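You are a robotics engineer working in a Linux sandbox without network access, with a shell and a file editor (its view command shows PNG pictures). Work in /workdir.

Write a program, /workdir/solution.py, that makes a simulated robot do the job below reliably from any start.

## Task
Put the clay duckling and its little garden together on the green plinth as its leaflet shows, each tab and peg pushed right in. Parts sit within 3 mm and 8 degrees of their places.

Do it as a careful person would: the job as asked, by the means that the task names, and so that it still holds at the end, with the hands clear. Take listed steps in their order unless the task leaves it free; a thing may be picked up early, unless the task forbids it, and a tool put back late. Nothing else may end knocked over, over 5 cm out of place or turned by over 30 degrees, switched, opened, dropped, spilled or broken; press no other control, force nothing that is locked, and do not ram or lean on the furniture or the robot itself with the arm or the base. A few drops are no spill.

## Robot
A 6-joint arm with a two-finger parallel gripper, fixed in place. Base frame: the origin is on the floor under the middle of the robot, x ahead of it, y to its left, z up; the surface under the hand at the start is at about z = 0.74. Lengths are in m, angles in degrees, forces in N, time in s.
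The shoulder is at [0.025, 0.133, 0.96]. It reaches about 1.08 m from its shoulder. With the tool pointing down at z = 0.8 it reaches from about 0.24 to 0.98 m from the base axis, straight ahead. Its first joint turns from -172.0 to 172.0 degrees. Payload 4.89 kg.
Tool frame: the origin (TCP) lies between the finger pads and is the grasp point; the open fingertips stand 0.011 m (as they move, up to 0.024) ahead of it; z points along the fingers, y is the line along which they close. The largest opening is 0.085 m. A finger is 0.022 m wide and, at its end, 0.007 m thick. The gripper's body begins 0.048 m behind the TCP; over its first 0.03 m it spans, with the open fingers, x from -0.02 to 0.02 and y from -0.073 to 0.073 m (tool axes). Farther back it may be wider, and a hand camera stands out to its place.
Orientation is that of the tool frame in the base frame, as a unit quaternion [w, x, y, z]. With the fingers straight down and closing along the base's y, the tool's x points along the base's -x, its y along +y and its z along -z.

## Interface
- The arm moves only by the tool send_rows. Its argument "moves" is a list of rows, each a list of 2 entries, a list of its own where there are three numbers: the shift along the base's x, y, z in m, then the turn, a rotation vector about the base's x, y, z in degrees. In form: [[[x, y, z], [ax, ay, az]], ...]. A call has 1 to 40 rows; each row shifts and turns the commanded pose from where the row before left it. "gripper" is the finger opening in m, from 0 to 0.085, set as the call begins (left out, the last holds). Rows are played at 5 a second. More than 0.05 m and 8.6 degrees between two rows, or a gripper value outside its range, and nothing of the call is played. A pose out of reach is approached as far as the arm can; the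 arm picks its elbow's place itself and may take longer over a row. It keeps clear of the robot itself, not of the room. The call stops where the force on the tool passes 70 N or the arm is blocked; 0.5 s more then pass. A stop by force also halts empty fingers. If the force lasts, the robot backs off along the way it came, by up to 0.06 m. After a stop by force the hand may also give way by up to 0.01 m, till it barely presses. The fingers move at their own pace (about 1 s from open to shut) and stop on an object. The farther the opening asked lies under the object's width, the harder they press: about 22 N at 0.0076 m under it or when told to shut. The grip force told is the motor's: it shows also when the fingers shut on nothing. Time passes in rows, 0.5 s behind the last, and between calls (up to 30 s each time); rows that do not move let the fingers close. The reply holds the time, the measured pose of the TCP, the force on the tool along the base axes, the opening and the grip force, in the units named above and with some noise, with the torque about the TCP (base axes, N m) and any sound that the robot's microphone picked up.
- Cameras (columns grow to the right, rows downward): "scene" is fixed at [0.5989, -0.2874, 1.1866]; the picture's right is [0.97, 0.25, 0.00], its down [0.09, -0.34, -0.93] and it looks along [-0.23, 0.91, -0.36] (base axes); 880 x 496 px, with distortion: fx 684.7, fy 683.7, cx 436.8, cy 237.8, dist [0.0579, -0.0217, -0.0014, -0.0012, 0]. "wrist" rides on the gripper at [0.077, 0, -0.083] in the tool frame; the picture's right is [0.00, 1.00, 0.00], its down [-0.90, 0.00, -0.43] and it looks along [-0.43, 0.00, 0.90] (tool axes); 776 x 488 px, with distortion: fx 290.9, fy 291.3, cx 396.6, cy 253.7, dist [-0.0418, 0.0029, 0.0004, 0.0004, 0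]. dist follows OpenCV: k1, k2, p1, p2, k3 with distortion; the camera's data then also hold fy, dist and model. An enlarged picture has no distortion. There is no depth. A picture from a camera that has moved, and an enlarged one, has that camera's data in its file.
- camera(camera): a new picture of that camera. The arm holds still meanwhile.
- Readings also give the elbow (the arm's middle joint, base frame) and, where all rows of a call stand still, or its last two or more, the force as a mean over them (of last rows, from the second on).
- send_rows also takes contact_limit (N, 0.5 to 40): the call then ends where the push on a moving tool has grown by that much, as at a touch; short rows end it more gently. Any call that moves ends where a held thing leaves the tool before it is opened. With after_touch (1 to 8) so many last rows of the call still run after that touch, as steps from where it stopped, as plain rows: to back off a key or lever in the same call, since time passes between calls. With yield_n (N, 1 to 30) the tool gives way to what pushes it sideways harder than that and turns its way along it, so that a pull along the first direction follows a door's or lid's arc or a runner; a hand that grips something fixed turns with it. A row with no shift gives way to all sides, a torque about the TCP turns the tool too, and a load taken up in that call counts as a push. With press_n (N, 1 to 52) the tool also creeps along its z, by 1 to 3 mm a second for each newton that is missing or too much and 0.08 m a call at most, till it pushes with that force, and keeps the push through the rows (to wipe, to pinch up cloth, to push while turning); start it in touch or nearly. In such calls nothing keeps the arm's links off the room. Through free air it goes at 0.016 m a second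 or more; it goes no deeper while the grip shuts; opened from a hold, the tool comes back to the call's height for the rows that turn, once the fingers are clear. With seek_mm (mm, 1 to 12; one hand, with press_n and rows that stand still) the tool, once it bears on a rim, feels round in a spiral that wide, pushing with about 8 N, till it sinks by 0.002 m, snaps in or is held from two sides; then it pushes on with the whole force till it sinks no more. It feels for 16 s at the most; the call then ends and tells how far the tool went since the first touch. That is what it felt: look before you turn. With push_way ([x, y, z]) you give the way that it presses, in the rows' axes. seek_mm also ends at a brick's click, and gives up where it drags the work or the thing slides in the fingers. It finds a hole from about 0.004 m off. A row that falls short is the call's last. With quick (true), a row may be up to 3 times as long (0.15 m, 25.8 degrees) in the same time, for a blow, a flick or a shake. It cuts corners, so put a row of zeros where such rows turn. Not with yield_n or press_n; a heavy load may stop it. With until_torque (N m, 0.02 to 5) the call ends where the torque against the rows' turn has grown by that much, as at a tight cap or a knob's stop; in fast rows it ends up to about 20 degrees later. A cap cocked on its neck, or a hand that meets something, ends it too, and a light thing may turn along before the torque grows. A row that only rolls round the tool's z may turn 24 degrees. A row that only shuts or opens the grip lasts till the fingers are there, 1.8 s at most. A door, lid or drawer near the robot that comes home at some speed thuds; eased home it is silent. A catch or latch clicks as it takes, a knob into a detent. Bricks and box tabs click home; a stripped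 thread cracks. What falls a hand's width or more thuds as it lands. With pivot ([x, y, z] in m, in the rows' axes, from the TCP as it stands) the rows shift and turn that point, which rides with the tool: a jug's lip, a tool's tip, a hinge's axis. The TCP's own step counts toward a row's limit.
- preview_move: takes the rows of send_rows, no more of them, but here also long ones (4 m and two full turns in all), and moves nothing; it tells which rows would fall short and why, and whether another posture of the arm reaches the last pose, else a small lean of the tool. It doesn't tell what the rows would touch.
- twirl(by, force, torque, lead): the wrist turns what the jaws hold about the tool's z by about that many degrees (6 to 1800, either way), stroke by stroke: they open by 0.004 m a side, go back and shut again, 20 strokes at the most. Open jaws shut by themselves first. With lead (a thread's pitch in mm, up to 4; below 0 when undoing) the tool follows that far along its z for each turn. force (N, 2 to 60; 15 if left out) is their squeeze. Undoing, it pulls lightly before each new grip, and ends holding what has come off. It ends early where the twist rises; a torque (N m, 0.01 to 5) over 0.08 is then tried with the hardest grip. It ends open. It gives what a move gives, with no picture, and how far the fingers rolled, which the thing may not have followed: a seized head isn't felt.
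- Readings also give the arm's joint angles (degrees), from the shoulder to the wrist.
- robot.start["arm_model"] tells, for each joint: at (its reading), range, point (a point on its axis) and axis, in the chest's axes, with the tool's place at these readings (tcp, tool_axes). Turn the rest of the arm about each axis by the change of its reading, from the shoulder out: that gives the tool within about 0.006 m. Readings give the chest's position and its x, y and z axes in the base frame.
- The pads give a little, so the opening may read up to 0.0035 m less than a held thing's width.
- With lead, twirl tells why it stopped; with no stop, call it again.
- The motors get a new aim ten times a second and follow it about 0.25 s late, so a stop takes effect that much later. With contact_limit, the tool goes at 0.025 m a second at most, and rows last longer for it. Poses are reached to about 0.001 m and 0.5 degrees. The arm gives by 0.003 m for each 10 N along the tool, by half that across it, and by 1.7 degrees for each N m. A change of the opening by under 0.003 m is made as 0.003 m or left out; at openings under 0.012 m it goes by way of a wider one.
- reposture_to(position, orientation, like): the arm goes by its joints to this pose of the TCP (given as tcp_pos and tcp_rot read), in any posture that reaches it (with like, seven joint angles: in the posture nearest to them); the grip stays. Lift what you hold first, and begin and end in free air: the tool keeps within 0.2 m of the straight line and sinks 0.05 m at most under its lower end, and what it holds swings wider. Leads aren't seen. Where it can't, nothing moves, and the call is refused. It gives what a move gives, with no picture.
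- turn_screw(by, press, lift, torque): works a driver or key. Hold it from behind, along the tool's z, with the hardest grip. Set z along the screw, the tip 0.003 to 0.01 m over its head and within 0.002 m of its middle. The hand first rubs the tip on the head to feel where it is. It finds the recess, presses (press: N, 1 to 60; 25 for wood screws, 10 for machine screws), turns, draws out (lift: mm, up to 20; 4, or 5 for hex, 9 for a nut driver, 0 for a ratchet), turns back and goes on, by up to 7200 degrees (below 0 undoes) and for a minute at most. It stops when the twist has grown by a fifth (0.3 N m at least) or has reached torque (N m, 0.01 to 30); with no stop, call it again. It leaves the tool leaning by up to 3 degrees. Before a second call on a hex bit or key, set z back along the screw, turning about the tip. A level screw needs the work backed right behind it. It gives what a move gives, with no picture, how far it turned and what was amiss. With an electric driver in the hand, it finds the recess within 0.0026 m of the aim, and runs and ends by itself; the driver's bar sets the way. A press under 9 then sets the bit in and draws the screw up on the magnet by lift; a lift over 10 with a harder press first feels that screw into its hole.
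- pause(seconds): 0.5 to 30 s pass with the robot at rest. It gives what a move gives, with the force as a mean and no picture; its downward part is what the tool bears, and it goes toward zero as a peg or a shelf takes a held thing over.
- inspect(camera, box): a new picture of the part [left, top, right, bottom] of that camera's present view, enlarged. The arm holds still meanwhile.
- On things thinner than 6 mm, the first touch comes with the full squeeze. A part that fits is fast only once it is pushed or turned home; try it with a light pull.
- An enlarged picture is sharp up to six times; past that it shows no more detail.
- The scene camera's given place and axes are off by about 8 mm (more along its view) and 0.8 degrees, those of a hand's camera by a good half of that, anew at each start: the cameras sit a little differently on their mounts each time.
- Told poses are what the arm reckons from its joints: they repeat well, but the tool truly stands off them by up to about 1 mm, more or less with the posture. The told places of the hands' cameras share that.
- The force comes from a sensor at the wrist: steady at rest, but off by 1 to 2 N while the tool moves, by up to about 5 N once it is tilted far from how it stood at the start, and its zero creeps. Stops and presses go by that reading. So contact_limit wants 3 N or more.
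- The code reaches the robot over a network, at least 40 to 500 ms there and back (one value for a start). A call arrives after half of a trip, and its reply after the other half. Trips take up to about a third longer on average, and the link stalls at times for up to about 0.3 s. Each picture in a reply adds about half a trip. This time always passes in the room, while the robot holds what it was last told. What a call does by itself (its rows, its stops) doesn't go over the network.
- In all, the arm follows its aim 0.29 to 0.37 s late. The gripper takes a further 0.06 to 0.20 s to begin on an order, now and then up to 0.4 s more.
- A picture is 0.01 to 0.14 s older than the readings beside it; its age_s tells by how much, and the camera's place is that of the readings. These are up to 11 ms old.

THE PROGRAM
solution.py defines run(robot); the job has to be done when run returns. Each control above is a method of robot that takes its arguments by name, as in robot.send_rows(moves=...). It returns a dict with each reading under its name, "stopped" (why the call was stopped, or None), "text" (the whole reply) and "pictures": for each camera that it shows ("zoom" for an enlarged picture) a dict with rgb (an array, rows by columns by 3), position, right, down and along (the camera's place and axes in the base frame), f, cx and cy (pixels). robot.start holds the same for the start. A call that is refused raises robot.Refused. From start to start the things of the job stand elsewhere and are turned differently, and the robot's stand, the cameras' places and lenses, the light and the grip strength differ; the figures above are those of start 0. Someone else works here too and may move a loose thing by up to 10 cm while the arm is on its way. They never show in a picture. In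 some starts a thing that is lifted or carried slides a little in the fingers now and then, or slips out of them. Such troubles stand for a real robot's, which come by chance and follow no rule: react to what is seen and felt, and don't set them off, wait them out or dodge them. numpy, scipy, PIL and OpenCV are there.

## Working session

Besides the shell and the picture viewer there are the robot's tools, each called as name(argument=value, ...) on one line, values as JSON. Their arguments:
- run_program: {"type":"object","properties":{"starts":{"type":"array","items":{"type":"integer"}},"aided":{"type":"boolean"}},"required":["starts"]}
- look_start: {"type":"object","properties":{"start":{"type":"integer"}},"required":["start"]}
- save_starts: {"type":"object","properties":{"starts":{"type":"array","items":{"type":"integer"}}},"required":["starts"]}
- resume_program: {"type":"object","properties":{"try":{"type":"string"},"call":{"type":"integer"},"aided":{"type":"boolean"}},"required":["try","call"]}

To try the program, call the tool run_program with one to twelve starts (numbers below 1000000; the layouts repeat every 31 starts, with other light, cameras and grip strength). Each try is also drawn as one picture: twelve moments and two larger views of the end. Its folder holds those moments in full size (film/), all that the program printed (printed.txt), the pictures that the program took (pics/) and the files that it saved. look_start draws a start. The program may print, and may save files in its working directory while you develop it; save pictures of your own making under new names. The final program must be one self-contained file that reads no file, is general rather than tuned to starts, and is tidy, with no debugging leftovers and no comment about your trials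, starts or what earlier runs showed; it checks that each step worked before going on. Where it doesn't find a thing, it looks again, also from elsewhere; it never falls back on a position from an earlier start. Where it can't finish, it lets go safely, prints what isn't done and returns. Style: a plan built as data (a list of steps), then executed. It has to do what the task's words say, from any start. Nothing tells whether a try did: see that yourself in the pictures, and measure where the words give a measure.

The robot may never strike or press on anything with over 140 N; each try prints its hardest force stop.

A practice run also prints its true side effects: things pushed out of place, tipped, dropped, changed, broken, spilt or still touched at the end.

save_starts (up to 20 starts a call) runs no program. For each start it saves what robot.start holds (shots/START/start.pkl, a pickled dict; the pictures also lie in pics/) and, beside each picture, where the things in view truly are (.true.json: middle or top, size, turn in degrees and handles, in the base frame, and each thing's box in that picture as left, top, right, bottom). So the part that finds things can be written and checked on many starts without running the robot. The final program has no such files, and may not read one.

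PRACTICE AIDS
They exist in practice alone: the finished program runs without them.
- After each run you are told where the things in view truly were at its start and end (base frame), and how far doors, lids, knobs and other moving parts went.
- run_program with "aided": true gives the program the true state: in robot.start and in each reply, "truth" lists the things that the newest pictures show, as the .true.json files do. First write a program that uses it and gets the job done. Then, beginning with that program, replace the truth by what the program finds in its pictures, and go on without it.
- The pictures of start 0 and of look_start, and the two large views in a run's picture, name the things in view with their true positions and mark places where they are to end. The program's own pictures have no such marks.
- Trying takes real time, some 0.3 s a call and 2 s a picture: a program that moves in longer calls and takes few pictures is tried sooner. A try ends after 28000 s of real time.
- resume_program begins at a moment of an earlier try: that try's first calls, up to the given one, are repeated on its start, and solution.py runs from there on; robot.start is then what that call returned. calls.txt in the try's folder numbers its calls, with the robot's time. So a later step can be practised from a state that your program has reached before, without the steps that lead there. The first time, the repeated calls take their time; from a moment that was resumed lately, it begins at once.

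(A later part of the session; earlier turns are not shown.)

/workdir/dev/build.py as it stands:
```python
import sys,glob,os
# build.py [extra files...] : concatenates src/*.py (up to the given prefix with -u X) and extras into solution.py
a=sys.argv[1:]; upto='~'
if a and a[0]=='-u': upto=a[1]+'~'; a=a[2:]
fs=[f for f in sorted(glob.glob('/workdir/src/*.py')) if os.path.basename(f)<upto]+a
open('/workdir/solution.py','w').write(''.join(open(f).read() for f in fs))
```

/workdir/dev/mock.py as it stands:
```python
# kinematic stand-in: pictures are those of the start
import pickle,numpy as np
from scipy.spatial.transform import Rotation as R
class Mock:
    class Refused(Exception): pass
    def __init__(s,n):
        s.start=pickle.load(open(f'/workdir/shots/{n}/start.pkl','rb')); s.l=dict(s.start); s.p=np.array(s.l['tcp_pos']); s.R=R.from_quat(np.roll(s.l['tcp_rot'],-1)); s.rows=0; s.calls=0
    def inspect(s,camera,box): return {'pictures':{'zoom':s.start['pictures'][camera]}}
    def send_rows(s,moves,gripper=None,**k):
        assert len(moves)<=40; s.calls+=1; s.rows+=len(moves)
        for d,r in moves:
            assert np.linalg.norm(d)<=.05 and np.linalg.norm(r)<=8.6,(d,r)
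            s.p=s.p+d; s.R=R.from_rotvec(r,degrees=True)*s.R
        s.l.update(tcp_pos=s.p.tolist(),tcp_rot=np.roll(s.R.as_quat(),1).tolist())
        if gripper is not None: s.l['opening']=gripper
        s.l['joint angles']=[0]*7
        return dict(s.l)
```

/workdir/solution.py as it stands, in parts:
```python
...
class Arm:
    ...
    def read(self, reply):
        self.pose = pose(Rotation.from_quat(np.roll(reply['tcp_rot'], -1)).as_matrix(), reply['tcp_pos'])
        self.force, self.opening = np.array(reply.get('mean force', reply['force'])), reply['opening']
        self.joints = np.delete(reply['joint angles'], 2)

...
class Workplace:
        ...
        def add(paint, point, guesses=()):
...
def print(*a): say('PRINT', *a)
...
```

```bash
cd /workdir && cp -r src old/src_035 && python3 dev/build.py && awk 'length>120' solution.py | wc -l && wc -l solution.py && python3 - <<'E'
import ast,re,collections
s=open('/workdir/solution.py').read(); t=ast.parse(s)
defs=set()
for n in ast.walk(t):
    if isinstance(n,(ast.FunctionDef,ast.ClassDef)): defs.add(n.name)
    if isinstance(n,ast.Name) and isinstance(n.ctx,ast.Store): defs.add(n.id)
    if isinstance(n,ast.Attribute) and isinstance(n.ctx,ast.Store): defs.add(n.attr)
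    if isinstance(n,ast.alias): defs.add(n.asname or n.name)
    if isinstance(n,ast.arg): defs.add(n.arg)
used=set()
for n in ast.walk(t):
    if isinstance(n,ast.Name) and isinstance(n.ctx,ast.Load): used.add(n.id)
    if isinstance(n,ast.Attribute) and isinstance(n.ctx,ast.Load): used.add(n.attr)
print('unused',sorted(defs-used))
# unused locals / args per function
for f in ast.walk(t):
    if isinstance(f,ast.FunctionDef):
        st={n.id for n in ast.walk(f) if isinstance(n,ast.Name) and isinstance(n.ctx,ast.Store)}|{a.arg for a in f.args.args}
        ld={n.id for n in ast.walk(f) if isinstance(n,ast.Name) and isinstance(n.ctx,ast.Load)}
        u=st-ld-{'_','self'}
        if u: print(f.name,u)
E
grep -n -i "open(\|truth\|debug\|trial run\|start [0-9]\|pickle" solution.py; cp solution.py old/solution_036_final.py; python3 -c "import solution"
```

```text
0
2189 solution.py
unused ['_', 'run']
```

run_program(starts=[3100,3101,3102,3103,3104,3106,3107,3108,3109,3110,3113,3114])

```text
start 3100: the program ran to its end; ended at 1910 s after 1011 calls; force stops 0; side effects: none; picture: runs/036_start3100/film.png
truly, at the start (base frame, m): green plinth middle [0.46, 0.582, 0.802], turned -44.0 degrees; duckling foot middle [0.161, 0.567, 0.748], turned 44.0 degrees; duckling foot middle [0.363, 0.532, 0.748], turned -175.0 degrees; clay toadstool middle [0.495, 0.694, 0.762], turned -17.0 degrees; clay tulip middle [0.455, 0.853, 0.747], turned -157.0 degrees; egg ornament middle [0.435, 0.768, 0.76], turned -144.0 degrees; duckling body middle [0.363, 0.427, 0.763], turned -88.0 degrees; duckling wing middle [0.218, 0.555, 0.746], turned -28.0 degrees; duckling wing middle [0.376, 0.829, 0.746], turned 129.0 degrees; duckling tail middle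 [0.295, 0.747, 0.746], turned 77.0 degrees; bow collar middle [0.687, 0.46, 0.745], turned 59.0 degrees; duckling head middle [0.529, 0.471, 0.758], turned 77.0 degrees; duckling beak middle [0.587, 0.537, 0.745], turned 45.0 degrees; duckling hat middle [0.591, 0.345, 0.751], turned -173.0 degrees; hat bobble middle [0.569, 0.629, 0.752], turned -154.0 degrees; carousel bunny middle [0.623, 0.237, 0.786], turned -45.0 degrees
truly, at the end (base frame, m): green plinth middle [0.459, 0.582, 0.802], turned -44.0 degrees; duckling foot middle [0.452, 0.549, 0.762], turned -30.0 degrees; duckling foot middle [0.427, 0.574, 0.762], turned -60.0 degrees; clay toadstool middle [0.399, 0.6, 0.773], turned 133.0 degrees; clay tulip middle [0.53, 0.571, 0.778], turned -91.0 degrees; egg ornament middle [0.478, 0.521, 0.77], turned -84.0 degrees; duckling body middle [0.467, 0.589, 0.785], turned -45.0 degrees; duckling wing middle [0.489, 0.566, 0.801], turned 45.0 degrees; duckling wing middle [0.443, 0.612, 0.801], turned -134.0 degrees; duckling tail middle [0.486, 0.608, 0.802], turned 135.0 degrees; bow collar middle [0.465, 0.587, 0.813], turned -45.0 degrees; duckling head middle [0.467, 0.589, 0.836], turned -44.0 degrees; duckling beak middle [0.449, 0.571, 0.836], turned -45.0 degrees; duckling hat middle [0.466, 0.589, 0.865], turned -44.0 degrees; hat bobble middle [0.466, 0.59, 0.881], turned 165.0 degrees; slotted drying block middle [0.263, 0.673, 0.75], turned -45.0 degrees
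tail: the fingers missed the tail
tail: the tail cannot be set in as it is held
tail: the tail does not go in
tail: the tail cannot be set in as it is held
tail: the tail does not go in
hat: the hat is not where it was
hat: no hat is to be seen
The duckling and its garden are built.

start 3101: the program ran to its end; ended at 1503 s after 790 calls; force stops 0; side effects: none; picture: runs/036_start3101/film.png
truly, at the start (base frame, m): green plinth middle [0.453, -0.554, 0.802], turned -136.0 degrees; duckling foot middle [0.543, -0.453, 0.748], turned -61.0 degrees; duckling foot middle [0.301, -0.431, 0.748], turned -35.0 degrees; clay toadstool middle [0.78, -0.313, 0.762], turned -23.0 degrees; clay tulip middle [0.415, -0.382, 0.747], turned -38.0 degrees; egg ornament middle [0.849, -0.433, 0.76], turned 83.0 degrees; duckling body middle [0.605, -0.576, 0.763], turned 134.0 degrees; duckling wing middle [0.659, -0.209, 0.746], turned -144.0 degrees; duckling wing middle [0.479, -0.27, 0.746], turned -100.0 degrees; duckling tail middle [0.348, -0.451, 0.746], turned 142.0 degrees; bow collar middle [0.484, -0.704, 0.745], turned -36.0 degrees; duckling head middle [0.415, -0.755, 0.758], turned 147.0 degrees; duckling beak middle [0.849, -0.511, 0.745], turned 89.0 degrees; duckling hat middle [0.317, -0.612, 0.751], turned 149.0 degrees; hat bobble middle [0.67, -0.599, 0.752], turned 23.0 degrees; carousel bunny middle [0.202, -0.729, 0.786], turned -135.0 degrees
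truly, at the end (base frame, m): green plinth middle [0.453, -0.554, 0.802], turned -136.0 degrees; duckling foot middle [0.42, -0.546, 0.762], turned -120.0 degrees; duckling foot middle [0.446, -0.521, 0.762], turned -152.0 degrees; clay toadstool middle [0.472, -0.493, 0.773], turned 114.0 degrees; clay tulip middle [0.441, -0.625, 0.778], turned -131.0 degrees; egg ornament middle [0.392, -0.572, 0.77], turned -180.0 degrees; duckling body middle [0.46, -0.561, 0.785], turned -136.0 degrees; duckling wing middle [0.483, -0.539, 0.801], turned 133.0 degrees; duckling wing middle [0.436, -0.584, 0.801], turned -46.0 degrees; duckling tail middle [0.479, -0.581, 0.802], turned 44.0 degrees; bow collar middle [0.459, -0.56, 0.813], turned -136.0 degrees; duckling head middle [0.46, -0.561, 0.836], turned -136.0 degrees; duckling beak middle [0.443, -0.543, 0.836], turned -137.0 degrees; duckling hat middle [0.46, -0.561, 0.865], turned 44.0 degrees; hat bobble middle [0.46, -0.561, 0.881], turned -176.0 degrees; carousel bunny middle [0.202, -0.729, 0.786], turned -135.0 degrees
toadstool: the toadstool is not where it was
left wing: no wing is to be seen
The duckling and its garden are built.

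start 3102: the program ran to its end; ended at 1961 s after 917 calls; force stops 0; side effects: none; picture: runs/036_start3102/film.png
truly, at the start (base frame, m): green plinth middle [0.519, 0.617, 0.802], turned -43.0 degrees; duckling foot middle [0.127, 0.668, 0.748], turned -178.0 degrees; duckling foot middle [0.405, 0.966, 0.748], turned -73.0 degrees; clay toadstool middle [0.303, 0.897, 0.762], turned -176.0 degrees; clay tulip middle [0.2, 0.527, 0.747], turned 138.0 degrees; egg ornament middle [0.37, 0.568, 0.76], turned 13.0 degrees; duckling body middle [0.644, 0.423, 0.763], turned -30.0 degrees; duckling wing middle [0.28, 0.838, 0.747], turned 141.0 degrees; duckling wing middle [0.224, 0.802, 0.746], turned 125.0 degrees; duckling tail middle [0.628, 0.527, 0.746], turned -139.0 degrees; bow collar middle [0.468, 0.467, 0.745], turned 90.0 degrees; duckling head middle [0.706, 0.553, 0.758], turned -114.0 degrees; duckling beak middle [0.297, 0.672, 0.745], turned -9.0 degrees; duckling hat middle [0.503, 0.391, 0.751], turned 57.0 degrees; hat bobble middle [0.472, 0.852, 0.752], turned 14.0 degrees
truly, at the end (base frame, m): green plinth middle [0.519, 0.617, 0.802], turned -43.0 degrees; duckling foot middle [0.513, 0.584, 0.762], turned -29.0 degrees; duckling foot middle [0.487, 0.608, 0.762], turned -58.0 degrees; clay toadstool middle [0.459, 0.634, 0.773], turned -136.0 degrees; clay tulip middle [0.59, 0.608, 0.778], turned 141.0 degrees; egg ornament middle [0.539, 0.557, 0.77], turned -145.0 degrees; duckling body middle [0.526, 0.624, 0.785], turned -46.0 degrees; duckling wing middle [0.549, 0.601, 0.801], turned 46.0 degrees; duckling wing middle [0.504, 0.647, 0.801], turned -136.0 degrees; duckling tail middle [0.546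, 0.644, 0.802], turned 134.0 degrees; bow collar middle [0.524, 0.623, 0.813], turned -43.0 degrees; duckling head middle [0.526, 0.624, 0.836], turned -43.0 degrees; duckling beak middle [0.509, 0.606, 0.836], turned -43.0 degrees; duckling hat middle [0.526, 0.624, 0.865], turned -44.0 degrees; hat bobble middle [0.526, 0.624, 0.881], turned 106.0 degrees; slotted drying block middle [0.334, 0.744, 0.75], turned -45.0 degrees
toadstool: the toadstool is not where it was
toadstool: no toadstool is to be seen
left wing: the fingers missed the wing
The duckling and its garden are built.

start 3103: the program ran to its end; ended at 1709 s after 758 calls; force stops 0; side effects: none; picture: runs/036_start3103/film.png
truly, at the start (base frame, m): green plinth middle [0.45, 0.634, 0.802], turned -45.0 degrees; duckling foot middle [0.116, 0.72, 0.748], turned -148.0 degrees; duckling foot middle [0.207, 0.865, 0.748], turned 82.0 degrees; clay toadstool middle [0.168, 0.596, 0.762], turned 68.0 degrees; clay tulip middle [0.413, 0.738, 0.747], turned -98.0 degrees; egg ornament middle [0.547, 0.567, 0.76], turned 53.0 degrees; duckling body middle [0.572, 0.488, 0.763], turned 44.0 degrees; duckling wing middle [0.366, 0.48, 0.747], turned -114.0 degrees; duckling wing middle [0.23, 0.517, 0.746], turned -152.0 degrees; duckling tail middle [0.286, 0.598, 0.746], turned 89.0 degrees; bow collar middle [0.283, 0.436, 0.745], turned -73.0 degrees; duckling head middle [0.492, 0.461, 0.758], turned -168.0 degrees; duckling beak middle [0.361, 0.698, 0.745], turned 142.0 degrees; duckling hat middle [0.504, 0.73, 0.751], turned -10.0 degrees; hat bobble middle [0.314, 0.965, 0.752], turned -26.0 degrees; carousel bunny middle [0.623, 0.308, 0.786], turned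 -45.0 degrees
truly, at the end (base frame, m): green plinth middle [0.45, 0.635, 0.802], turned -45.0 degrees; duckling foot middle [0.417, 0.627, 0.762], turned -63.0 degrees; duckling foot middle [0.443, 0.602, 0.762], turned -29.0 degrees; clay toadstool middle [0.39, 0.653, 0.773], turned 92.0 degrees; clay tulip middle [0.521, 0.624, 0.778], turned 6.0 degrees; egg ornament middle [0.469, 0.574, 0.77], turned -158.0 degrees; duckling body middle [0.457, 0.641, 0.785], turned -45.0 degrees; duckling wing middle [0.48, 0.618, 0.801], turned 45.0 degrees; duckling wing middle [0.435, 0.665, 0.801], turned -137.0 degrees; duckling tail middle [0.477, 0.661, 0.802], turned 135.0 degrees; bow collar middle [0.455, 0.64, 0.813], turned -45.0 degrees; duckling head middle [0.458, 0.642, 0.836], turned -45.0 degrees; duckling beak middle [0.44, 0.624, 0.836], turned -46.0 degrees; duckling hat middle [0.457, 0.641, 0.865], turned 136.0 degrees; hat bobble middle [0.457, 0.641, 0.881], turned 75.0 degrees; slotted drying block middle [0.263, 0.744, 0.75], turned -45.0 degrees
beak: the fingers missed the beak
The duckling and its garden are built.

start 3104: the program ran to its end; ended at 1662 s after 794 calls; force stops 0; side effects: none; picture: runs/036_start3104/film.png
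truly, at the start (base frame, m): green plinth middle [0.521, 0.564, 0.802], turned -45.0 degrees; duckling foot middle [0.177, 0.707, 0.751], turned 120.0 degrees; duckling foot middle [0.224, 0.627, 0.748], turned 18.0 degrees; clay toadstool middle [0.426, 0.796, 0.762], turned 32.0 degrees; clay tulip middle [0.179, 0.744, 0.747], turned 108.0 degrees; egg ornament middle [0.506, 0.768, 0.76], turned 3.0 degrees; duckling body middle [0.628, 0.484, 0.763], turned -93.0 degrees; duckling wing middle [0.453, 0.877, 0.746], turned -107.0 degrees; duckling wing middle [0.262, 0.803, 0.746], turned 136.0 degrees; duckling tail middle [0.39, 0.468, 0.746], turned -47.0 degrees; bow collar middle [0.434, 0.438, 0.745], turned -57.0 degrees; duckling head middle [0.737, 0.44, 0.758], turned 4.0 degrees; duckling beak middle [0.471, 0.354, 0.745], turned 146.0 degrees; duckling hat middle [0.561, 0.306, 0.751], turned 140.0 degrees; hat bobble middle [0.676, 0.547, 0.752], turned 80.0 degrees; slotted drying block middle [0.334, 0.673, 0.75], turned -45.0 degrees
truly, at the end (base frame, m): green plinth middle [0.521, 0.564, 0.802], turned -45.0 degrees; duckling foot middle [0.514, 0.531, 0.762], turned -31.0 degrees; duckling foot middle [0.489, 0.556, 0.762], turned -61.0 degrees; clay toadstool middle [0.461, 0.582, 0.773], turned 8.0 degrees; clay tulip middle [0.592, 0.553, 0.778], turned 110.0 degrees; egg ornament middle [0.54, 0.503, 0.77], turned 75.0 degrees; duckling body middle [0.528, 0.57, 0.785], turned -45.0 degrees; duckling wing middle [0.551, 0.547, 0.801], turned 45.0 degrees; duckling wing middle [0.506, 0.593, 0.801], turned -136.0 degrees; duckling tail middle [0.548, 0.59, 0.802], turned 135.0 degrees; bow collar middle [0.527, 0.569, 0.813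], turned -45.0 degrees; duckling head middle [0.528, 0.571, 0.836], turned -45.0 degrees; duckling beak middle [0.511, 0.553, 0.836], turned -45.0 degrees; duckling hat middle [0.528, 0.57, 0.865], turned 135.0 degrees; hat bobble middle [0.528, 0.57, 0.881], turned -51.0 degrees; carousel bunny middle [0.693, 0.237, 0.786], turned -45.0 degrees
right wing: the fingers missed the wing
The duckling and its garden are built.

start 3106: the program ran to its end; ended at 2655 s after 970 calls; force stops 0; side effects: none; picture: runs/036_start3106/film.png
truly, at the start (base frame, m): green plinth middle [0.471, 0.585, 0.802], turned -68.0 degrees; duckling foot middle [0.175, 0.773, 0.751], turned 3.0 degrees; duckling foot middle [0.283, 0.548, 0.748], turned -100.0 degrees; clay toadstool middle [0.315, 0.503, 0.762], turned -138.0 degrees; clay tulip middle [0.241, 0.482, 0.747], turned -113.0 degrees; egg ornament middle [0.357, 0.53, 0.76], turned 82.0 degrees; duckling body middle [0.392, 0.478, 0.763], turned 145.0 degrees; duckling wing middle [0.143, 0.498, 0.746], turned -96.0 degrees; duckling wing middle [0.347, 0.941, 0.746], turned 32.0 degrees; duckling tail middle [0.095, 0.612, 0.746], turned 18.0 degrees; bow collar middle [0.52, 0.365, 0.745], turned 63.0 degrees; duckling head middle [0.607, 0.457, 0.758], turned -142.0 degrees; duckling beak middle [0.531, 0.462, 0.745], turned -28.0 degrees; duckling hat middle [0.31, 0.434, 0.751], turned 135.0 degrees; hat bobble middle [0.239, 0.823, 0.752], turned -24.0 degrees; slotted drying block middle [0.263, 0.673, 0.75], turned -45.0 degrees
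truly, at the end (base frame, m): green plinth middle [0.471, 0.585, 0.802], turned -68.0 degrees; duckling foot middle [0.397, 0.358, 0.751], turned 58.0 degrees; duckling foot middle [0.43, 0.217, 0.748], turned 48.0 degrees; clay toadstool middle [0.282, 0.511, 0.749], turned -103.0 degrees; clay tulip middle [0.241, 0.482, 0.747], turned -113.0 degrees; egg ornament middle [0.378, 0.547, 0.751], turned 144.0 degrees; duckling body middle [0.392, 0.478, 0.763], turned 146.0 degrees; duckling wing middle [0.143, 0.498, 0.746], turned -96.0 degrees; duckling wing middle [0.347, 0.941, 0.746], turned 32.0 degrees; duckling tail middle [0.095, 0.612, 0.746], turned 18.0 degrees; bow collar middle [0.52, 0.365, 0.745], turned 63.0 degrees; duckling head middle [0.607, 0.457, 0.758], turned -142.0 degrees; duckling beak middle [0.531, 0.462, 0.745], turned -28.0 degrees; duckling hat middle [0.31, 0.434, 0.751], turned 135.0 degrees; hat bobble middle [0.239, 0.823, 0.752], turned -24.0 degrees; slotted drying block middle [0.263, 0.673, 0.75], turned -45.0 degrees
left foot: the plinth is not where it was
left foot: the plinth is not where it was
left foot: the plinth is not where it was
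left foot: the plinth is not where it was
left foot: the plinth is not where it was
left foot: the plinth is not where it was
left foot: the plinth is not where it was
left foot: the plinth is not where it was
left foot: the plinth is not where it was
left foot: the plinth is not where it was
left foot: the arm was stopped (stopped in row 10: the held thing left the tool)
left foot: the plinth is not where it was
left foot: the plinth is not where it was
left foot: the fingers missed the foot
left foot: the plinth is not where it was
left foot: the plinth is not where it was
left foot: the arm was stopped (stopped in row 1: the held thing left the tool)
left foot: the fingers missed the foot
Not done: left foot, right foot, toadstool, tulip, egg, body, tail, right wing, left wing, collar, head, beak, hat, bobble.

start 3107: the program ran to its end; ended at 1868 s after 901 calls; force stops 0; side effects: none; picture: runs/036_start3107/film.png
truly, at the start (base frame, m): green plinth middle [0.562, 0.525, 0.802], turned -44.0 degrees; duckling foot middle [0.276, 0.532, 0.748], turned -11.0 degrees; duckling foot middle [0.529, 0.738, 0.748], turned -55.0 degrees; clay toadstool middle [0.572, 0.674, 0.762], turned 58.0 degrees; clay tulip middle [0.344, 0.807, 0.747], turned 22.0 degrees; egg ornament middle [0.441, 0.691, 0.754], turned 21.0 degrees; duckling body middle [0.657, 0.358, 0.763], turned -149.0 degrees; duckling wing middle [0.528, 0.866, 0.746], turned -17.0 degrees; duckling wing middle [0.439, 0.87, 0.746], turned 176.0 degrees; duckling tail middle [0.17, 0.615, 0.746], turned 108.0 degrees; bow collar middle [0.482, 0.24, 0.745], turned 10.0 degrees; duckling head middle [0.458, 0.388, 0.758], turned 158.0 degrees; duckling beak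 middle [0.654, 0.618, 0.745], turned -84.0 degrees; duckling hat middle [0.711, 0.447, 0.751], turned -33.0 degrees; hat bobble middle [0.518, 0.447, 0.752], turned 169.0 degrees; slotted drying block middle [0.369, 0.638, 0.75], turned -45.0 degrees
truly, at the end (base frame, m): green plinth middle [0.562, 0.525, 0.802], turned -44.0 degrees; duckling foot middle [0.555, 0.493, 0.762], turned -28.0 degrees; duckling foot middle [0.53, 0.517, 0.762], turned -59.0 degrees; clay toadstool middle [0.502, 0.543, 0.773], turned 128.0 degrees; clay tulip middle [0.634, 0.515, 0.778], turned -90.0 degrees; egg ornament middle [0.581, 0.465, 0.77], turned 85.0 degrees; duckling body middle [0.57, 0.532, 0.785], turned -45.0 degrees; duckling wing middle [0.592, 0.509, 0.801], turned -135.0 degrees; duckling wing middle [0.547, 0.555, 0.801], turned -135.0 degrees; duckling tail middle [0.589, 0.552, 0.802], turned 135.0 degrees; bow collar middle [0.568, 0.531, 0.813], turned -45.0 degrees; duckling head middle [0.569, 0.533, 0.836], turned -45.0 degrees; duckling beak middle [0.552, 0.515, 0.836], turned -44.0 degrees; duckling hat middle [0.57, 0.532, 0.865], turned 136.0 degrees; hat bobble middle [0.57, 0.532, 0.881], turned 124.0 degrees; carousel bunny middle [0.729, 0.202, 0.786], turned -45.0 degrees
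right wing: the fingers missed the wing
right wing: the arm was stopped (stopped in row 4: the held thing left the tool)
The duckling and its garden are built.

start 3108: the program ran to its end; ended at 1474 s after 733 calls; force stops 0; side effects: none; picture: runs/036_start3108/film.png
truly, at the start (base frame, m): green plinth middle [0.676, 0.458, 0.802], turned 46.0 degrees; duckling foot middle [0.512, 0.553, 0.748], turned 158.0 degrees; duckling foot middle [0.538, 0.919, 0.748], turned 118.0 degrees; clay toadstool middle [0.3, 0.764, 0.762], turned -162.0 degrees; clay tulip middle [0.601, 0.683, 0.747], turned 18.0 degrees; egg ornament middle [0.709, 0.588, 0.76], turned 38.0 degrees; duckling body middle [0.417, 0.366, 0.763], turned 123.0 degrees; duckling wing middle [0.425, 0.758, 0.746], turned 42.0 degrees; duckling wing middle [0.523, 0.395, 0.747], turned 139.0 degrees; duckling tail middle [0.336, 0.579, 0.747], turned -148.0 degrees; bow collar middle [0.823, 0.496, 0.745], turned 59.0 degrees; duckling head middle [0.625, 0.608, 0.758], turned 57.0 degrees; duckling beak middle [0.277, 0.684, 0.745], turned -28.0 degrees; duckling hat middle [0.765, 0.556, 0.751], turned 158.0 degrees; hat bobble middle [0.655, 0.692, 0.752], turned 132.0 degrees
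truly, at the end (base frame, m): green plinth middle [0.676, 0.458, 0.802], turned 46.0 degrees; duckling foot middle [0.684, 0.425, 0.762], turned 28.0 degrees; duckling foot middle [0.709, 0.451, 0.762], turned 62.0 degrees; clay toadstool middle [0.658, 0.398, 0.773], turned -16.0 degrees; clay tulip middle [0.686, 0.528, 0.778], turned 142.0 degrees; egg ornament middle [0.737, 0.477, 0.77], turned 8.0 degrees; duckling body middle [0.669, 0.465, 0.785], turned 45.0 degrees; duckling wing middle [0.646, 0.442, 0.801], turned 135.0 degrees; duckling wing middle [0.692, 0.488, 0.801], turned 135.0 degrees; duckling tail middle [0.649, 0.485, 0.802], turned -135.0 degrees; bow collar middle [0.67, 0.463, 0.813], turned 46.0 degrees; duckling head middle [0.669, 0.465, 0.836], turned 46.0 degrees; duckling beak middle [0.686, 0.448, 0.836], turned 46.0 degrees; duckling hat middle [0.669, 0.465, 0.865], turned -135.0 degrees; hat bobble middle [0.669, 0.465, 0.881], turned -125.0 degrees; carousel bunny middle [0.764, 0.237, 0.786], turned -45.0 degrees
left wing: the fingers missed the wing
The duckling and its garden are built.

start 3109: the program ran to its end; ended at 2532 s after 1092 calls; force stops 0; side effects: none; picture: runs/036_start3109/film.png
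truly, at the start (base frame, m): green plinth middle [0.454, 0.565, 0.802], turned -44.0 degrees; duckling foot middle [0.26, 0.763, 0.748], turned -51.0 degrees; duckling foot middle [0.514, 0.672, 0.748], turned -117.0 degrees; clay toadstool middle [0.222, 0.804, 0.762], turned 83.0 degrees; clay tulip middle [0.469, 0.727, 0.747], turned -101.0 degrees; egg ornament middle [0.436, 0.67, 0.751], turned -116.0 degrees; duckling body middle [0.527, 0.359, 0.763], turned 167.0 degrees; duckling wing middle [0.5, 0.709, 0.746], turned -41.0 degrees; duckling wing middle [0.386, 0.48, 0.747], turned -174.0 degrees; duckling tail middle [0.309, 0.364, 0.746], turned -80.0 degrees; bow collar middle [0.589, 0.536, 0.745], turned 134.0 degrees; duckling head middle [0.621, 0.442, 0.758], turned -128.0 degrees; duckling beak middle [0.235, 0.696, 0.745], turned -146.0 degrees; duckling hat middle [0.559, 0.62, 0.751], turned 117.0 degrees; hat bobble middle [0.385, 0.865, 0.752], turned -150.0 degrees; carousel bunny middle [0.623, 0.237, 0.786], turned -45.0 degrees
truly, at the end (base frame, m): green plinth middle [0.453, 0.565, 0.802], turned -44.0 degrees; duckling foot middle [0.446, 0.532, 0.762], turned -29.0 degrees; duckling foot middle [0.421, 0.557, 0.762], turned -59.0 degrees; clay toadstool middle [0.392, 0.582, 0.773], turned 97.0 degrees; clay tulip middle [0.524, 0.555, 0.778], turned -8.0 degrees; egg ornament middle [0.473, 0.504, 0.77], turned -45.0 degrees; duckling body middle [0.46, 0.572, 0.785], turned -44.0 degrees; duckling wing middle [0.437, 0.595, 0.801], turned -135.0 degrees; duckling wing middle [0.483, 0.549, 0.801], turned -134.0 degrees; duckling tail middle [0.479, 0.592, 0.802], turned 136.0 degrees; bow collar middle [0.458, 0.57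, 0.813], turned -44.0 degrees; duckling head middle [0.46, 0.572, 0.836], turned -44.0 degrees; duckling beak middle [0.443, 0.555, 0.836], turned -44.0 degrees; duckling hat middle [0.46, 0.572, 0.865], turned -44.0 degrees; hat bobble middle [0.46, 0.572, 0.881], turned 58.0 degrees; carousel bunny middle [0.623, 0.237, 0.786], turned -45.0 degrees
right foot: the foot cannot be set in as it is held
egg: the fingers missed the egg
tail: the tail cannot be set in as it is held
right wing: the arm was stopped (stopped in row 10: the held thing left the tool)
right wing: the arm was stopped (stopped in row 6: the held thing left the tool)
left wing: the fingers missed the wing
head: the head is not where it was
head: no head is to be seen
The duckling and its garden are built.

start 3110: the program ran to its end; ended at 1717 s after 873 calls; force stops 0; side effects: none; picture: runs/036_start3110/film.png
truly, at the start (base frame, m): green plinth middle [0.529, 0.531, 0.802], turned -46.0 degrees; duckling foot middle [0.395, 0.524, 0.748], turned 106.0 degrees; duckling foot middle [0.581, 0.893, 0.748], turned 110.0 degrees; clay toadstool middle [0.254, 0.681, 0.762], turned -112.0 degrees; clay tulip middle [0.658, 0.484, 0.747], turned 155.0 degrees; egg ornament middle [0.702, 0.617, 0.76], turned -22.0 degrees; duckling body middle [0.745, 0.527, 0.763], turned -37.0 degrees; duckling wing middle [0.654, 0.579, 0.746], turned 3.0 degrees; duckling wing middle [0.603, 0.619, 0.746], turned 93.0 degrees; duckling tail middle [0.61, 0.702, 0.746], turned 86.0 degrees; bow collar middle [0.647, 0.332, 0.745], turned -6.0 degrees; duckling head middle [0.572, 0.29, 0.758], turned -177.0 degrees; duckling beak middle [0.337, 0.575, 0.745], turned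 -110.0 degrees; duckling hat middle [0.472, 0.396, 0.751], turned 107.0 degrees; hat bobble middle [0.581, 0.771, 0.752], turned 126.0 degrees; slotted drying block middle [0.404, 0.673, 0.75], turned -45.0 degrees
truly, at the end (base frame, m): green plinth middle [0.529, 0.531, 0.802], turned -46.0 degrees; duckling foot middle [0.496, 0.524, 0.762], turned -61.0 degrees; duckling foot middle [0.521, 0.498, 0.762], turned -31.0 degrees; clay toadstool middle [0.469, 0.55, 0.773], turned 134.0 degrees; clay tulip middle [0.599, 0.518, 0.778], turned -129.0 degrees; egg ornament middle [0.546, 0.47, 0.77], turned 52.0 degrees; duckling body middle [0.537, 0.537, 0.785], turned -46.0 degrees; duckling wing middle [0.514, 0.56, 0.801], turned -135.0 degrees; duckling wing middle [0.559, 0.514, 0.801], turned 44.0 degrees; duckling tail middle [0.556, 0.557, 0.802], turned 134.0 degrees; bow collar middle [0.535, 0.536, 0.813], turned -46.0 degrees; duckling head middle [0.536, 0.538, 0.836], turned -47.0 degrees; duckling beak middle [0.518, 0.52, 0.836], turned -45.0 degrees; duckling hat middle [0.536, 0.537, 0.865], turned -47.0 degrees; hat bobble middle [0.536, 0.537, 0.88], turned -28.0 degrees; carousel bunny middle [0.764, 0.237, 0.786], turned -45.0 degrees
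left foot: the arm was stopped (stopped in row 14: the held thing left the tool)
left foot: the foot cannot be set in as it is held
The duckling and its garden are built.

start 3113: the program ran to its end; ended at 1336 s after 738 calls; force stops 0; side effects: none; picture: runs/036_start3113/film.png
truly, at the start (base frame, m): green plinth middle [0.455, -0.376, 0.802], turned 86.0 degrees; duckling foot middle [0.725, -0.335, 0.749], turned -149.0 degrees; duckling foot middle [0.513, -0.191, 0.748], turned 66.0 degrees; clay toadstool middle [0.907, -0.388, 0.762], turned 135.0 degrees; clay tulip middle [0.697, -0.478, 0.747], turned -149.0 degrees; egg ornament middle [0.589, -0.432, 0.76], turned 45.0 degrees; duckling body middle [0.509, -0.529, 0.763], turned 14.0 degrees; duckling wing middle [0.659, -0.127, 0.747], turned -96.0 degrees; duckling wing middle [0.798, -0.236, 0.746], turned -14.0 degrees; duckling tail middle [0.568, -0.195, 0.746], turned 64.0 degrees; bow collar middle [0.473, -0.672, 0.745], turned 5.0 degrees; duckling head middle [0.624, -0.487, 0.758], turned 105.0 degrees; duckling beak middle [0.758, -0.155, 0.745], turned 61.0 degrees; duckling hat middle [0.353, -0.571, 0.751], turned 57.0 degrees; hat bobble middle [0.601, -0.607, 0.752], turned -38.0 degrees; carousel bunny middle [0.237, -0.623, 0.786], turned -135.0 degrees
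truly, at the end (base frame, m): green plinth middle [0.455, -0.376, 0.802], turned 86.0 degrees; duckling foot middle [0.485, -0.36, 0.762], turned 102.0 degrees; duckling foot middle [0.482, -0.395, 0.762], turned 70.0 degrees; clay toadstool middle [0.482, -0.434, 0.773], turned 51.0 degrees; clay tulip middle [0.417, -0.315, 0.778], turned -84.0 degrees; egg ornament middle [0.489, -0.322, 0.77], turned -60.0 degrees; duckling body middle [0.445, -0.375, 0.785], turned 86.0 degrees; duckling wing middle [0.448, -0.343, 0.801], turned 176.0 degrees; duckling wing middle [0.443, -0.407, 0.801], turned -5.0 degrees; duckling tail middle [0.418, -0.373, 0.802], turned -94.0 degrees; bow collar middle [0.447, -0.376, 0.813], turned 86.0 degrees; duckling head middle [0.445, -0.375, 0.836], turned 86.0 degrees; duckling beak middle [0.47, -0.377, 0.836], turned 87.0 degrees; duckling hat middle [0.445, -0.375, 0.865], turned 86.0 degrees; hat bobble middle [0.446, -0.375, 0.881], turned -146.0 degrees; slotted drying block middle [0.673, -0.263, 0.75], turned -135.0 degrees
right foot: the fingers missed the foot
right foot: the arm was stopped (stopped in row 3: the held thing left the tool)
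The duckling and its garden are built.

start 3114: the program ran to its end; ended at 1907 s after 879 calls; force stops 0; side effects: none; picture: runs/036_start3114/film.png
truly, at the start (base frame, m): green plinth middle [0.545, 0.446, 0.802], turned -49.0 degrees; duckling foot middle [0.352, 0.488, 0.748], turned -3.0 degrees; duckling foot middle [0.463, 0.375, 0.748], turned -118.0 degrees; clay toadstool middle [0.195, 0.724, 0.762], turned -94.0 degrees; clay tulip middle [0.503, 0.608, 0.747], turned -155.0 degrees; egg ornament middle [0.367, 0.445, 0.76], turned 54.0 degrees; duckling body middle [0.349, 0.262, 0.763], turned 38.0 degrees; duckling wing middle [0.233, 0.361, 0.746], turned -60.0 degrees; duckling wing middle [0.258, 0.809, 0.746], turned -57.0 degrees; duckling tail middle [0.424, 0.798, 0.746], turned -68.0 degrees; bow collar middle [0.353, 0.365, 0.745], turned -27.0 degrees; duckling head middle [0.618, 0.3, 0.758], turned 168.0 degrees; duckling beak middle [0.46, 0.533, 0.745], turned -165.0 degrees; duckling hat middle [0.748, 0.409, 0.751], turned -120.0 degrees; hat bobble middle [0.142, 0.688, 0.752], turned -153.0 degrees; slotted drying block middle [0.263, 0.603, 0.75], turned -45.0 degrees
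truly, at the end (base frame, m): green plinth middle [0.609, 0.46, 0.802], turned -47.0 degrees; duckling foot middle [0.577, 0.453, 0.762], turned -63.0 degrees; duckling foot middle [0.6, 0.427, 0.762], turned -32.0 degrees; clay toadstool middle [0.549, 0.481, 0.773], turned 81.0 degrees; clay tulip middle [0.679, 0.445, 0.778], turned -153.0 degrees; egg ornament middle [0.626, 0.398, 0.77], turned -130.0 degrees; duckling body middle [0.617, 0.466, 0.785], turned -47.0 degrees; duckling wing middle [0.639, 0.442, 0.801], turned 43.0 degrees; duckling wing middle [0.595, 0.49, 0.801], turned -137.0 degrees; duckling tail middle [0.637, 0.485, 0.802], turned 133.0 degrees; bow collar middle [0.615, 0.464, 0.813], turned -47.0 degrees; duckling head middle [0.617, 0.466, 0.836], turned -47.0 degrees; duckling beak middle [0.598, 0.45, 0.836], turned -49.0 degrees; duckling hat middle [0.617, 0.466, 0.865], turned -47.0 degrees; hat bobble middle [0.616, 0.466, 0.881], turned -137.0 degrees; slotted drying block middle [0.263, 0.603, 0.75], turned -45.0 degrees
left foot: the plinth is not where it was
right wing: the arm was stopped (stopped in row 3: the held thing left the tool)
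left wing: the fingers missed the wing
left wing: the wing cannot be set in as it is held
The duckling and its garden are built.
```

```bash
cd /workdir && ls runs/036_start3106 && ls runs/036_start3106/pics | head -80 | tr '\n' ' ' && ls runs/036_start3106/pics | wc -l && head -100 runs/036_start3106/calls.txt | cut -c1-170
```

```text
calls.txt
film
film.png
pics
printed.txt
solution.py
000_scene.json 000_scene.png 000_wrist.json 000_wrist.png 001_zoom.json 001_zoom.png 002_zoom.json 002_zoom.png 005_zoom.json 005_zoom.png 007_zoom.json 007_zoom.png 010_zoom.json 010_zoom.png 012_zoom.json 012_zoom.png 015_zoom.json 015_zoom.png 017_zoom.json 017_zoom.png 020_zoom.json 020_zoom.png 023_zoom.json 023_zoom.png 025_zoom.json 025_zoom.png 028_zoom.json 028_zoom.png 031_zoom.json 031_zoom.png 032_zoom.json 032_zoom.png 033_zoom.json 033_zoom.png 036_zoom.json 036_zoom.png 038_zoom.json 038_zoom.png 041_zoom.json 041_zoom.png 047_zoom.json 047_zoom.png 059_zoom.json 059_zoom.png 061_zoom.json 061_zoom.png 1018_zoom.json 1018_zoom.png 1020_zoom.json 1020_zoom.png 1022_zoom.json 1022_zoom.png 1030_zoom.json 1030_zoom.png 109_zoom.json 109_zoom.png 111_zoom.json 111_zoom.png 114_zoom.json 114_zoom.png 122_zoom.json 122_zoom.png 132_zoom.json 132_zoom.png 135_zoom.json 135_zoom.png 137_zoom.json 137_zoom.png 149_zoom.json 149_zoom.png 151_zoom.json 151_zoom.png 152_zoom.json 152_zoom.png 156_zoom.json 156_zoom.png 158_zoom.json 158_zoom.png 160_zoom.json 160_zoom.png 520
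1 0.1 s inspect
2 0.2 s inspect
3 5.1 s send_rows
4 5.2 s inspect
5 8.8 s send_rows
6 8.9 s inspect
7 11.8 s send_rows
8 11.9 s inspect
9 14.9 s send_rows
10 14.9 s inspect
11 18.3 s send_rows
12 18.4 s inspect
13 21.5 s send_rows
14 21.6 s inspect
15 24.6 s send_rows
16 24.6 s inspect
17 46.2 s send_rows
18 46.3 s inspect
19 50.9 s send_rows
20 51.0 s inspect
21 58.2 s send_rows
22 58.3 s inspect
23 63.6 s send_rows
24 63.7 s inspect
25 65.1 s inspect
26 65.4 s inspect
27 85.9 s send_rows
28 86.0 s inspect
29 89.5 s send_rows
30 89.6 s inspect
31 106.9 s send_rows
32 107.0 s inspect
33 110.1 s send_rows
34 111.4 s send_rows
35 112.6 s send_rows
36 114.9 s send_rows
37 115.0 s inspect
38 129.4 s send_rows
39 131.6 s send_rows
40 132.9 s send_rows
41 134.2 s send_rows
42 135.4 s send_rows
43 136.5 s send_rows
44 138.5 s send_rows
45 143.7 s send_rows
46 143.8 s inspect
47 147.7 s send_rows
48 147.7 s inspect
49 176.0 s send_rows
50 177.8 s send_rows
51 179.1 s send_rows
52 180.4 s send_rows
53 181.6 s send_rows
54 182.9 s send_rows
55 184.1 s send_rows
56 185.4 s send_rows
57 186.7 s send_rows
58 187.9 s send_rows
59 189.2 s send_rows
60 190.4 s send_rows
61 191.7 s send_rows
62 192.9 s send_rows
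63 194.2 s send_rows
64 195.5 s send_rows
65 196.8 s send_rows
66 198.0 s send_rows
67 199.3 s send_rows
68 200.5 s send_rows
69 201.8 s send_rows
70 203.0 s send_rows
71 204.3 s send_rows
72 205.6 s send_rows
73 206.8 s send_rows
74 208.1 s send_rows
75 209.3 s send_rows
76 210.6 s send_rows
77 211.9 s send_rows
78 213.1 s send_rows
79 214.4 s send_rows
80 215.8 s send_rows
81 217.1 s send_rows
82 218.3 s send_rows
83 219.6 s send_rows
84 220.8 s send_rows
85 222.1 s send_rows
86 223.4 s send_rows
87 226.2 s send_rows
88 228.5 s send_rows
89 230.7 s send_rows
90 230.8 s inspect
91 238.5 s send_rows
92 238.5 s inspect
93 259.6 s send_rows
94 259.6 s inspect
95 262.6 s send_rows
96 263.9 s send_rows
97 265.1 s send_rows
98 266.4 s send_rows
99 267.6 s send_rows
100 268.9 s send_rows
```

View /workdir/runs/036_start3106/film.png

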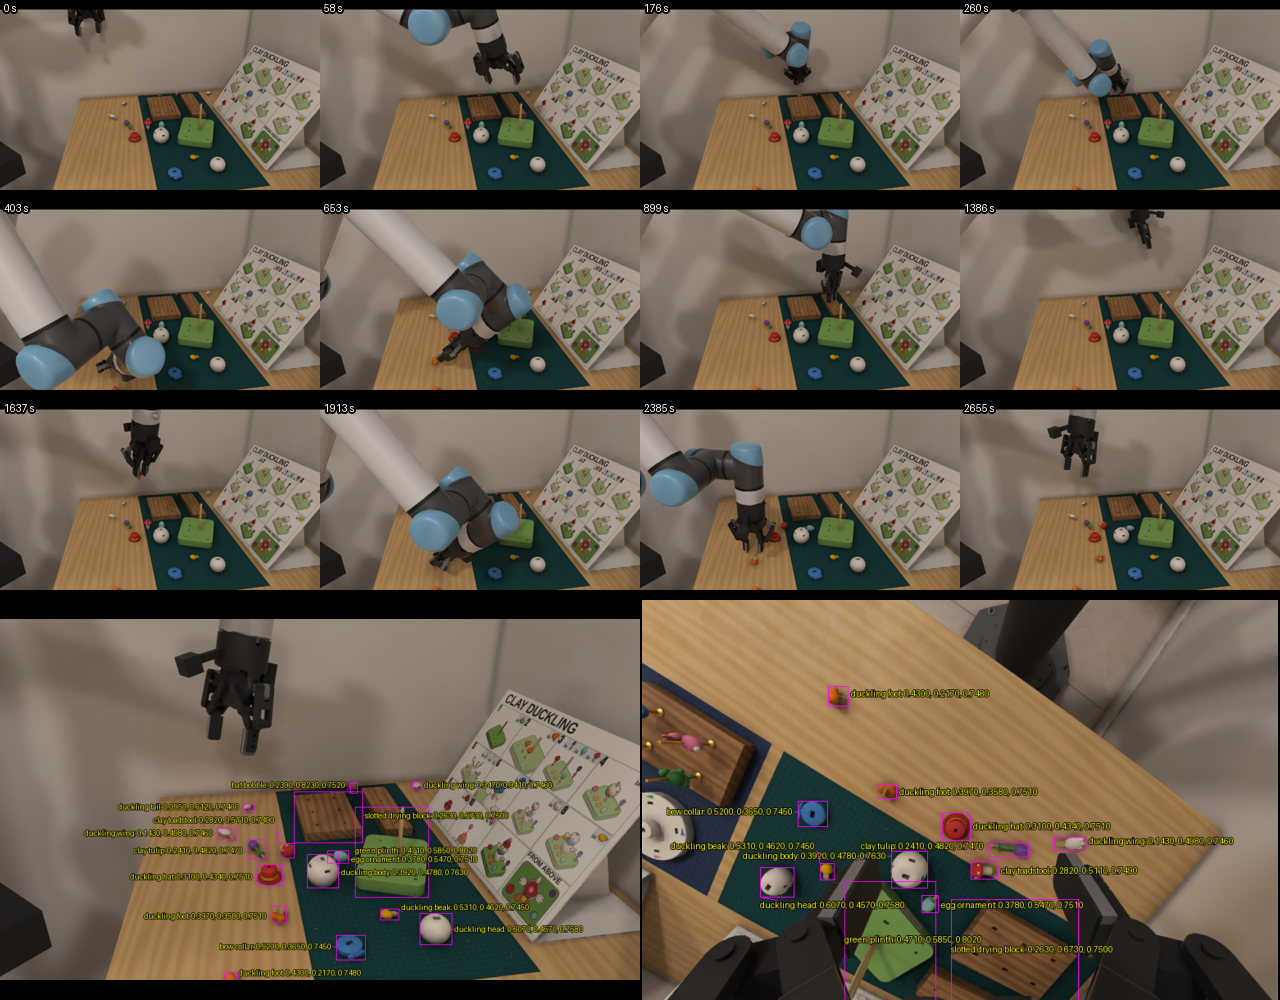

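```bash
cd /workdir && cat dev/rr.py; cat dev/tools.py | head -60; cat runs/036_start3106/pics/007_zoom.json; echo; ls runs/036_start3106/pics/*.png | sed 's/.*\///;s/_zoom.png//' | sort -n | head -50 | tr '\n' ' '
```

```text
# offline access to a recorded run: R=Run('012_start0'); w=R.at(n) builder with the state of the last checkpoint <= n, arm as at call n; R.view(w,n)
import sys,time,json; sys.path.insert(0,'/workdir/dev')
from tools import *
import mock
g=loadall(); globals().update(g); np.set_printoptions(precision=2,suppress=True,linewidth=200)
_m=open('/workdir/dev/main.py').read(); exec(_m[_m.index('_P = '):_m.index('def vs_truth')])
class Run:
    def __init__(s,d,pics=True):
        s.calls={}; s.states=[]; n=0; first=True
        for r in records(d):
            if r[0]=='start': s.start=r[2]; continue
            if r[0]=='state':
                s.states.append((r[2][0],r[1],r[2][1]))
                if first: n=r[2][0]
                continue
            n+=1; first=False
            if not pics: r[2].pop('pictures',None)
            s.calls[n]=r
    def at(s,n):
        m=mock.Mock(0); m.start=s.start; w=Builder(m); undump(w,([x for x in s.states if x[0]<=n] or s.states[:1])[-1][2]); s.arm(w,n); return w
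    def arm(s,w,n):
        k=[k for k in s.calls if k<=n and 'tcp_pos' in s.calls[k][2]]
        if k: w.arm.read(s.calls[max(k)][2]); w.arm.aim=w.arm.pose
    def view(s,w,n):
        s.arm(w,n); cam=s.calls[n][1]['camera']; keep=w.robot.__dict__.get('inspect'); w.robot.inspect=lambda **k:s.calls[n][2]
        return w.picture(cam)
    def truth(s,n): return s.calls[n][2].get('truth')
import sys,os,pickle,glob
def load(*names):
    g={}
    for n in names: exec(compile(open('/workdir/src/'+n+'.py').read(),n,'exec'),g)
    return g
def draw(g,view,items,crop=None,scale=1,raw=False):
    import cv2,numpy as np
    im=np.clip(view.rgb[:,:,::-1],0,255).astype(np.uint8).copy()
    if scale!=1: im=cv2.resize(im,None,fx=scale,fy=scale,interpolation=cv2.INTER_LINEAR)
    for th in items:
        l=g['contour'](th,view,int(60+3000*th.part.shape.radius))
        off,sure,_=g['seek_edges'](view,l,3)
        for p,s in zip(l.pixels,sure):
            cv2.circle(im,tuple(np.round(((p+.5)*scale-.5)*16).astype(int).tolist()),16,(0,255,0) if s>0.2 else (255,0,255),-1,cv2.LINE_AA,4)
    return im
def montage(ims,fn,cols=4,size=None):
    import cv2,numpy as np
    if size is None: size=ims[0].shape[1::-1]
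    ims=[cv2.resize(i,size,interpolation=cv2.INTER_AREA) for i in ims]
    while len(ims)%cols: ims.append(np.zeros_like(ims[0]))
    cv2.imwrite(fn,np.vstack([np.hstack(ims[i:i+cols]) for i in range(0,len(ims),cols)]))
def undist(p):
    import cv2,numpy as np
    if 'dist' not in p: return p
    K=np.array([[p['f'],0,p['cx']],[0,p['fy'],p['cy']],[0,0,1.]]); K2=K.copy(); K2[1,1]=p['f']
    q={k:v for k,v in p.items() if k!='dist'}; q['rgb']=cv2.undistort(p['rgb'],K,np.array(p['dist']),None,K2); return q

def loadall(upto='~'):
    return load(*[os.path.basename(f)[:-3] for f in sorted(glob.glob('/workdir/src/*.py')) if os.path.basename(f)<upto+'~'])
def truth(s):
    import json
    th={}
    for cam in('scene','wrist'):
        for t in json.load(open(f'/workdir/shots/{s}/pics/000_{cam}.true.json'))['things']: th[t['name'],tuple(t['centre'])]=t
    return list(th.values())
def records(d):
    with open(d if d.endswith('pkl') else f'/workdir/runs/{d}/rec.pkl','rb') as f:
        while True:
            try: yield pickle.load(f)
            except EOFError: return
def restore(g,w,st):
    P={p.name:p for p in g['LOOSE_PARTS']+g['BLOCKS']+[g['PLINTH'],g['MAT'],g['LEAFLET']]}
    def mk(d):
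        if d is None: return None
        t=g['Thing'](P[d[0]],d[1]); t.score=d[2]; return t
    for k in('mat','leaflet','plinth','held'): setattr(w,k,mk(st[k]))
    for k in('blocks','built','loose'): setattr(w,k,[mk(d) for d in st[k]])
    w.mounts,w.gains,w.arm.pose,w.arm.opening=st['mounts'],st['gains'],st['tool'],st['opening']; w.arm.aim=w.arm.pose
{"position": [0.4825, 0.2991, 1.1031], "right": [0.3108, 0.9504, -0.0133], "down": [0.9387, -0.3047, 0.1616], "along": [0.1495, -0.0627, -0.9868], "f": 260.2, "cx": 398.7, "cy": 254.5, "age_s": 0.03}
000_scene.png 000_wrist.png 001 002 005 007 010 012 015 017 020 023 025 028 031 032 033 036 038 041 047 059 061 109 111 114 122 132 135 137 149 151 152 156 158 160 162 164 166 167 180 182 185 194 196 197 201 203 205 207 
```

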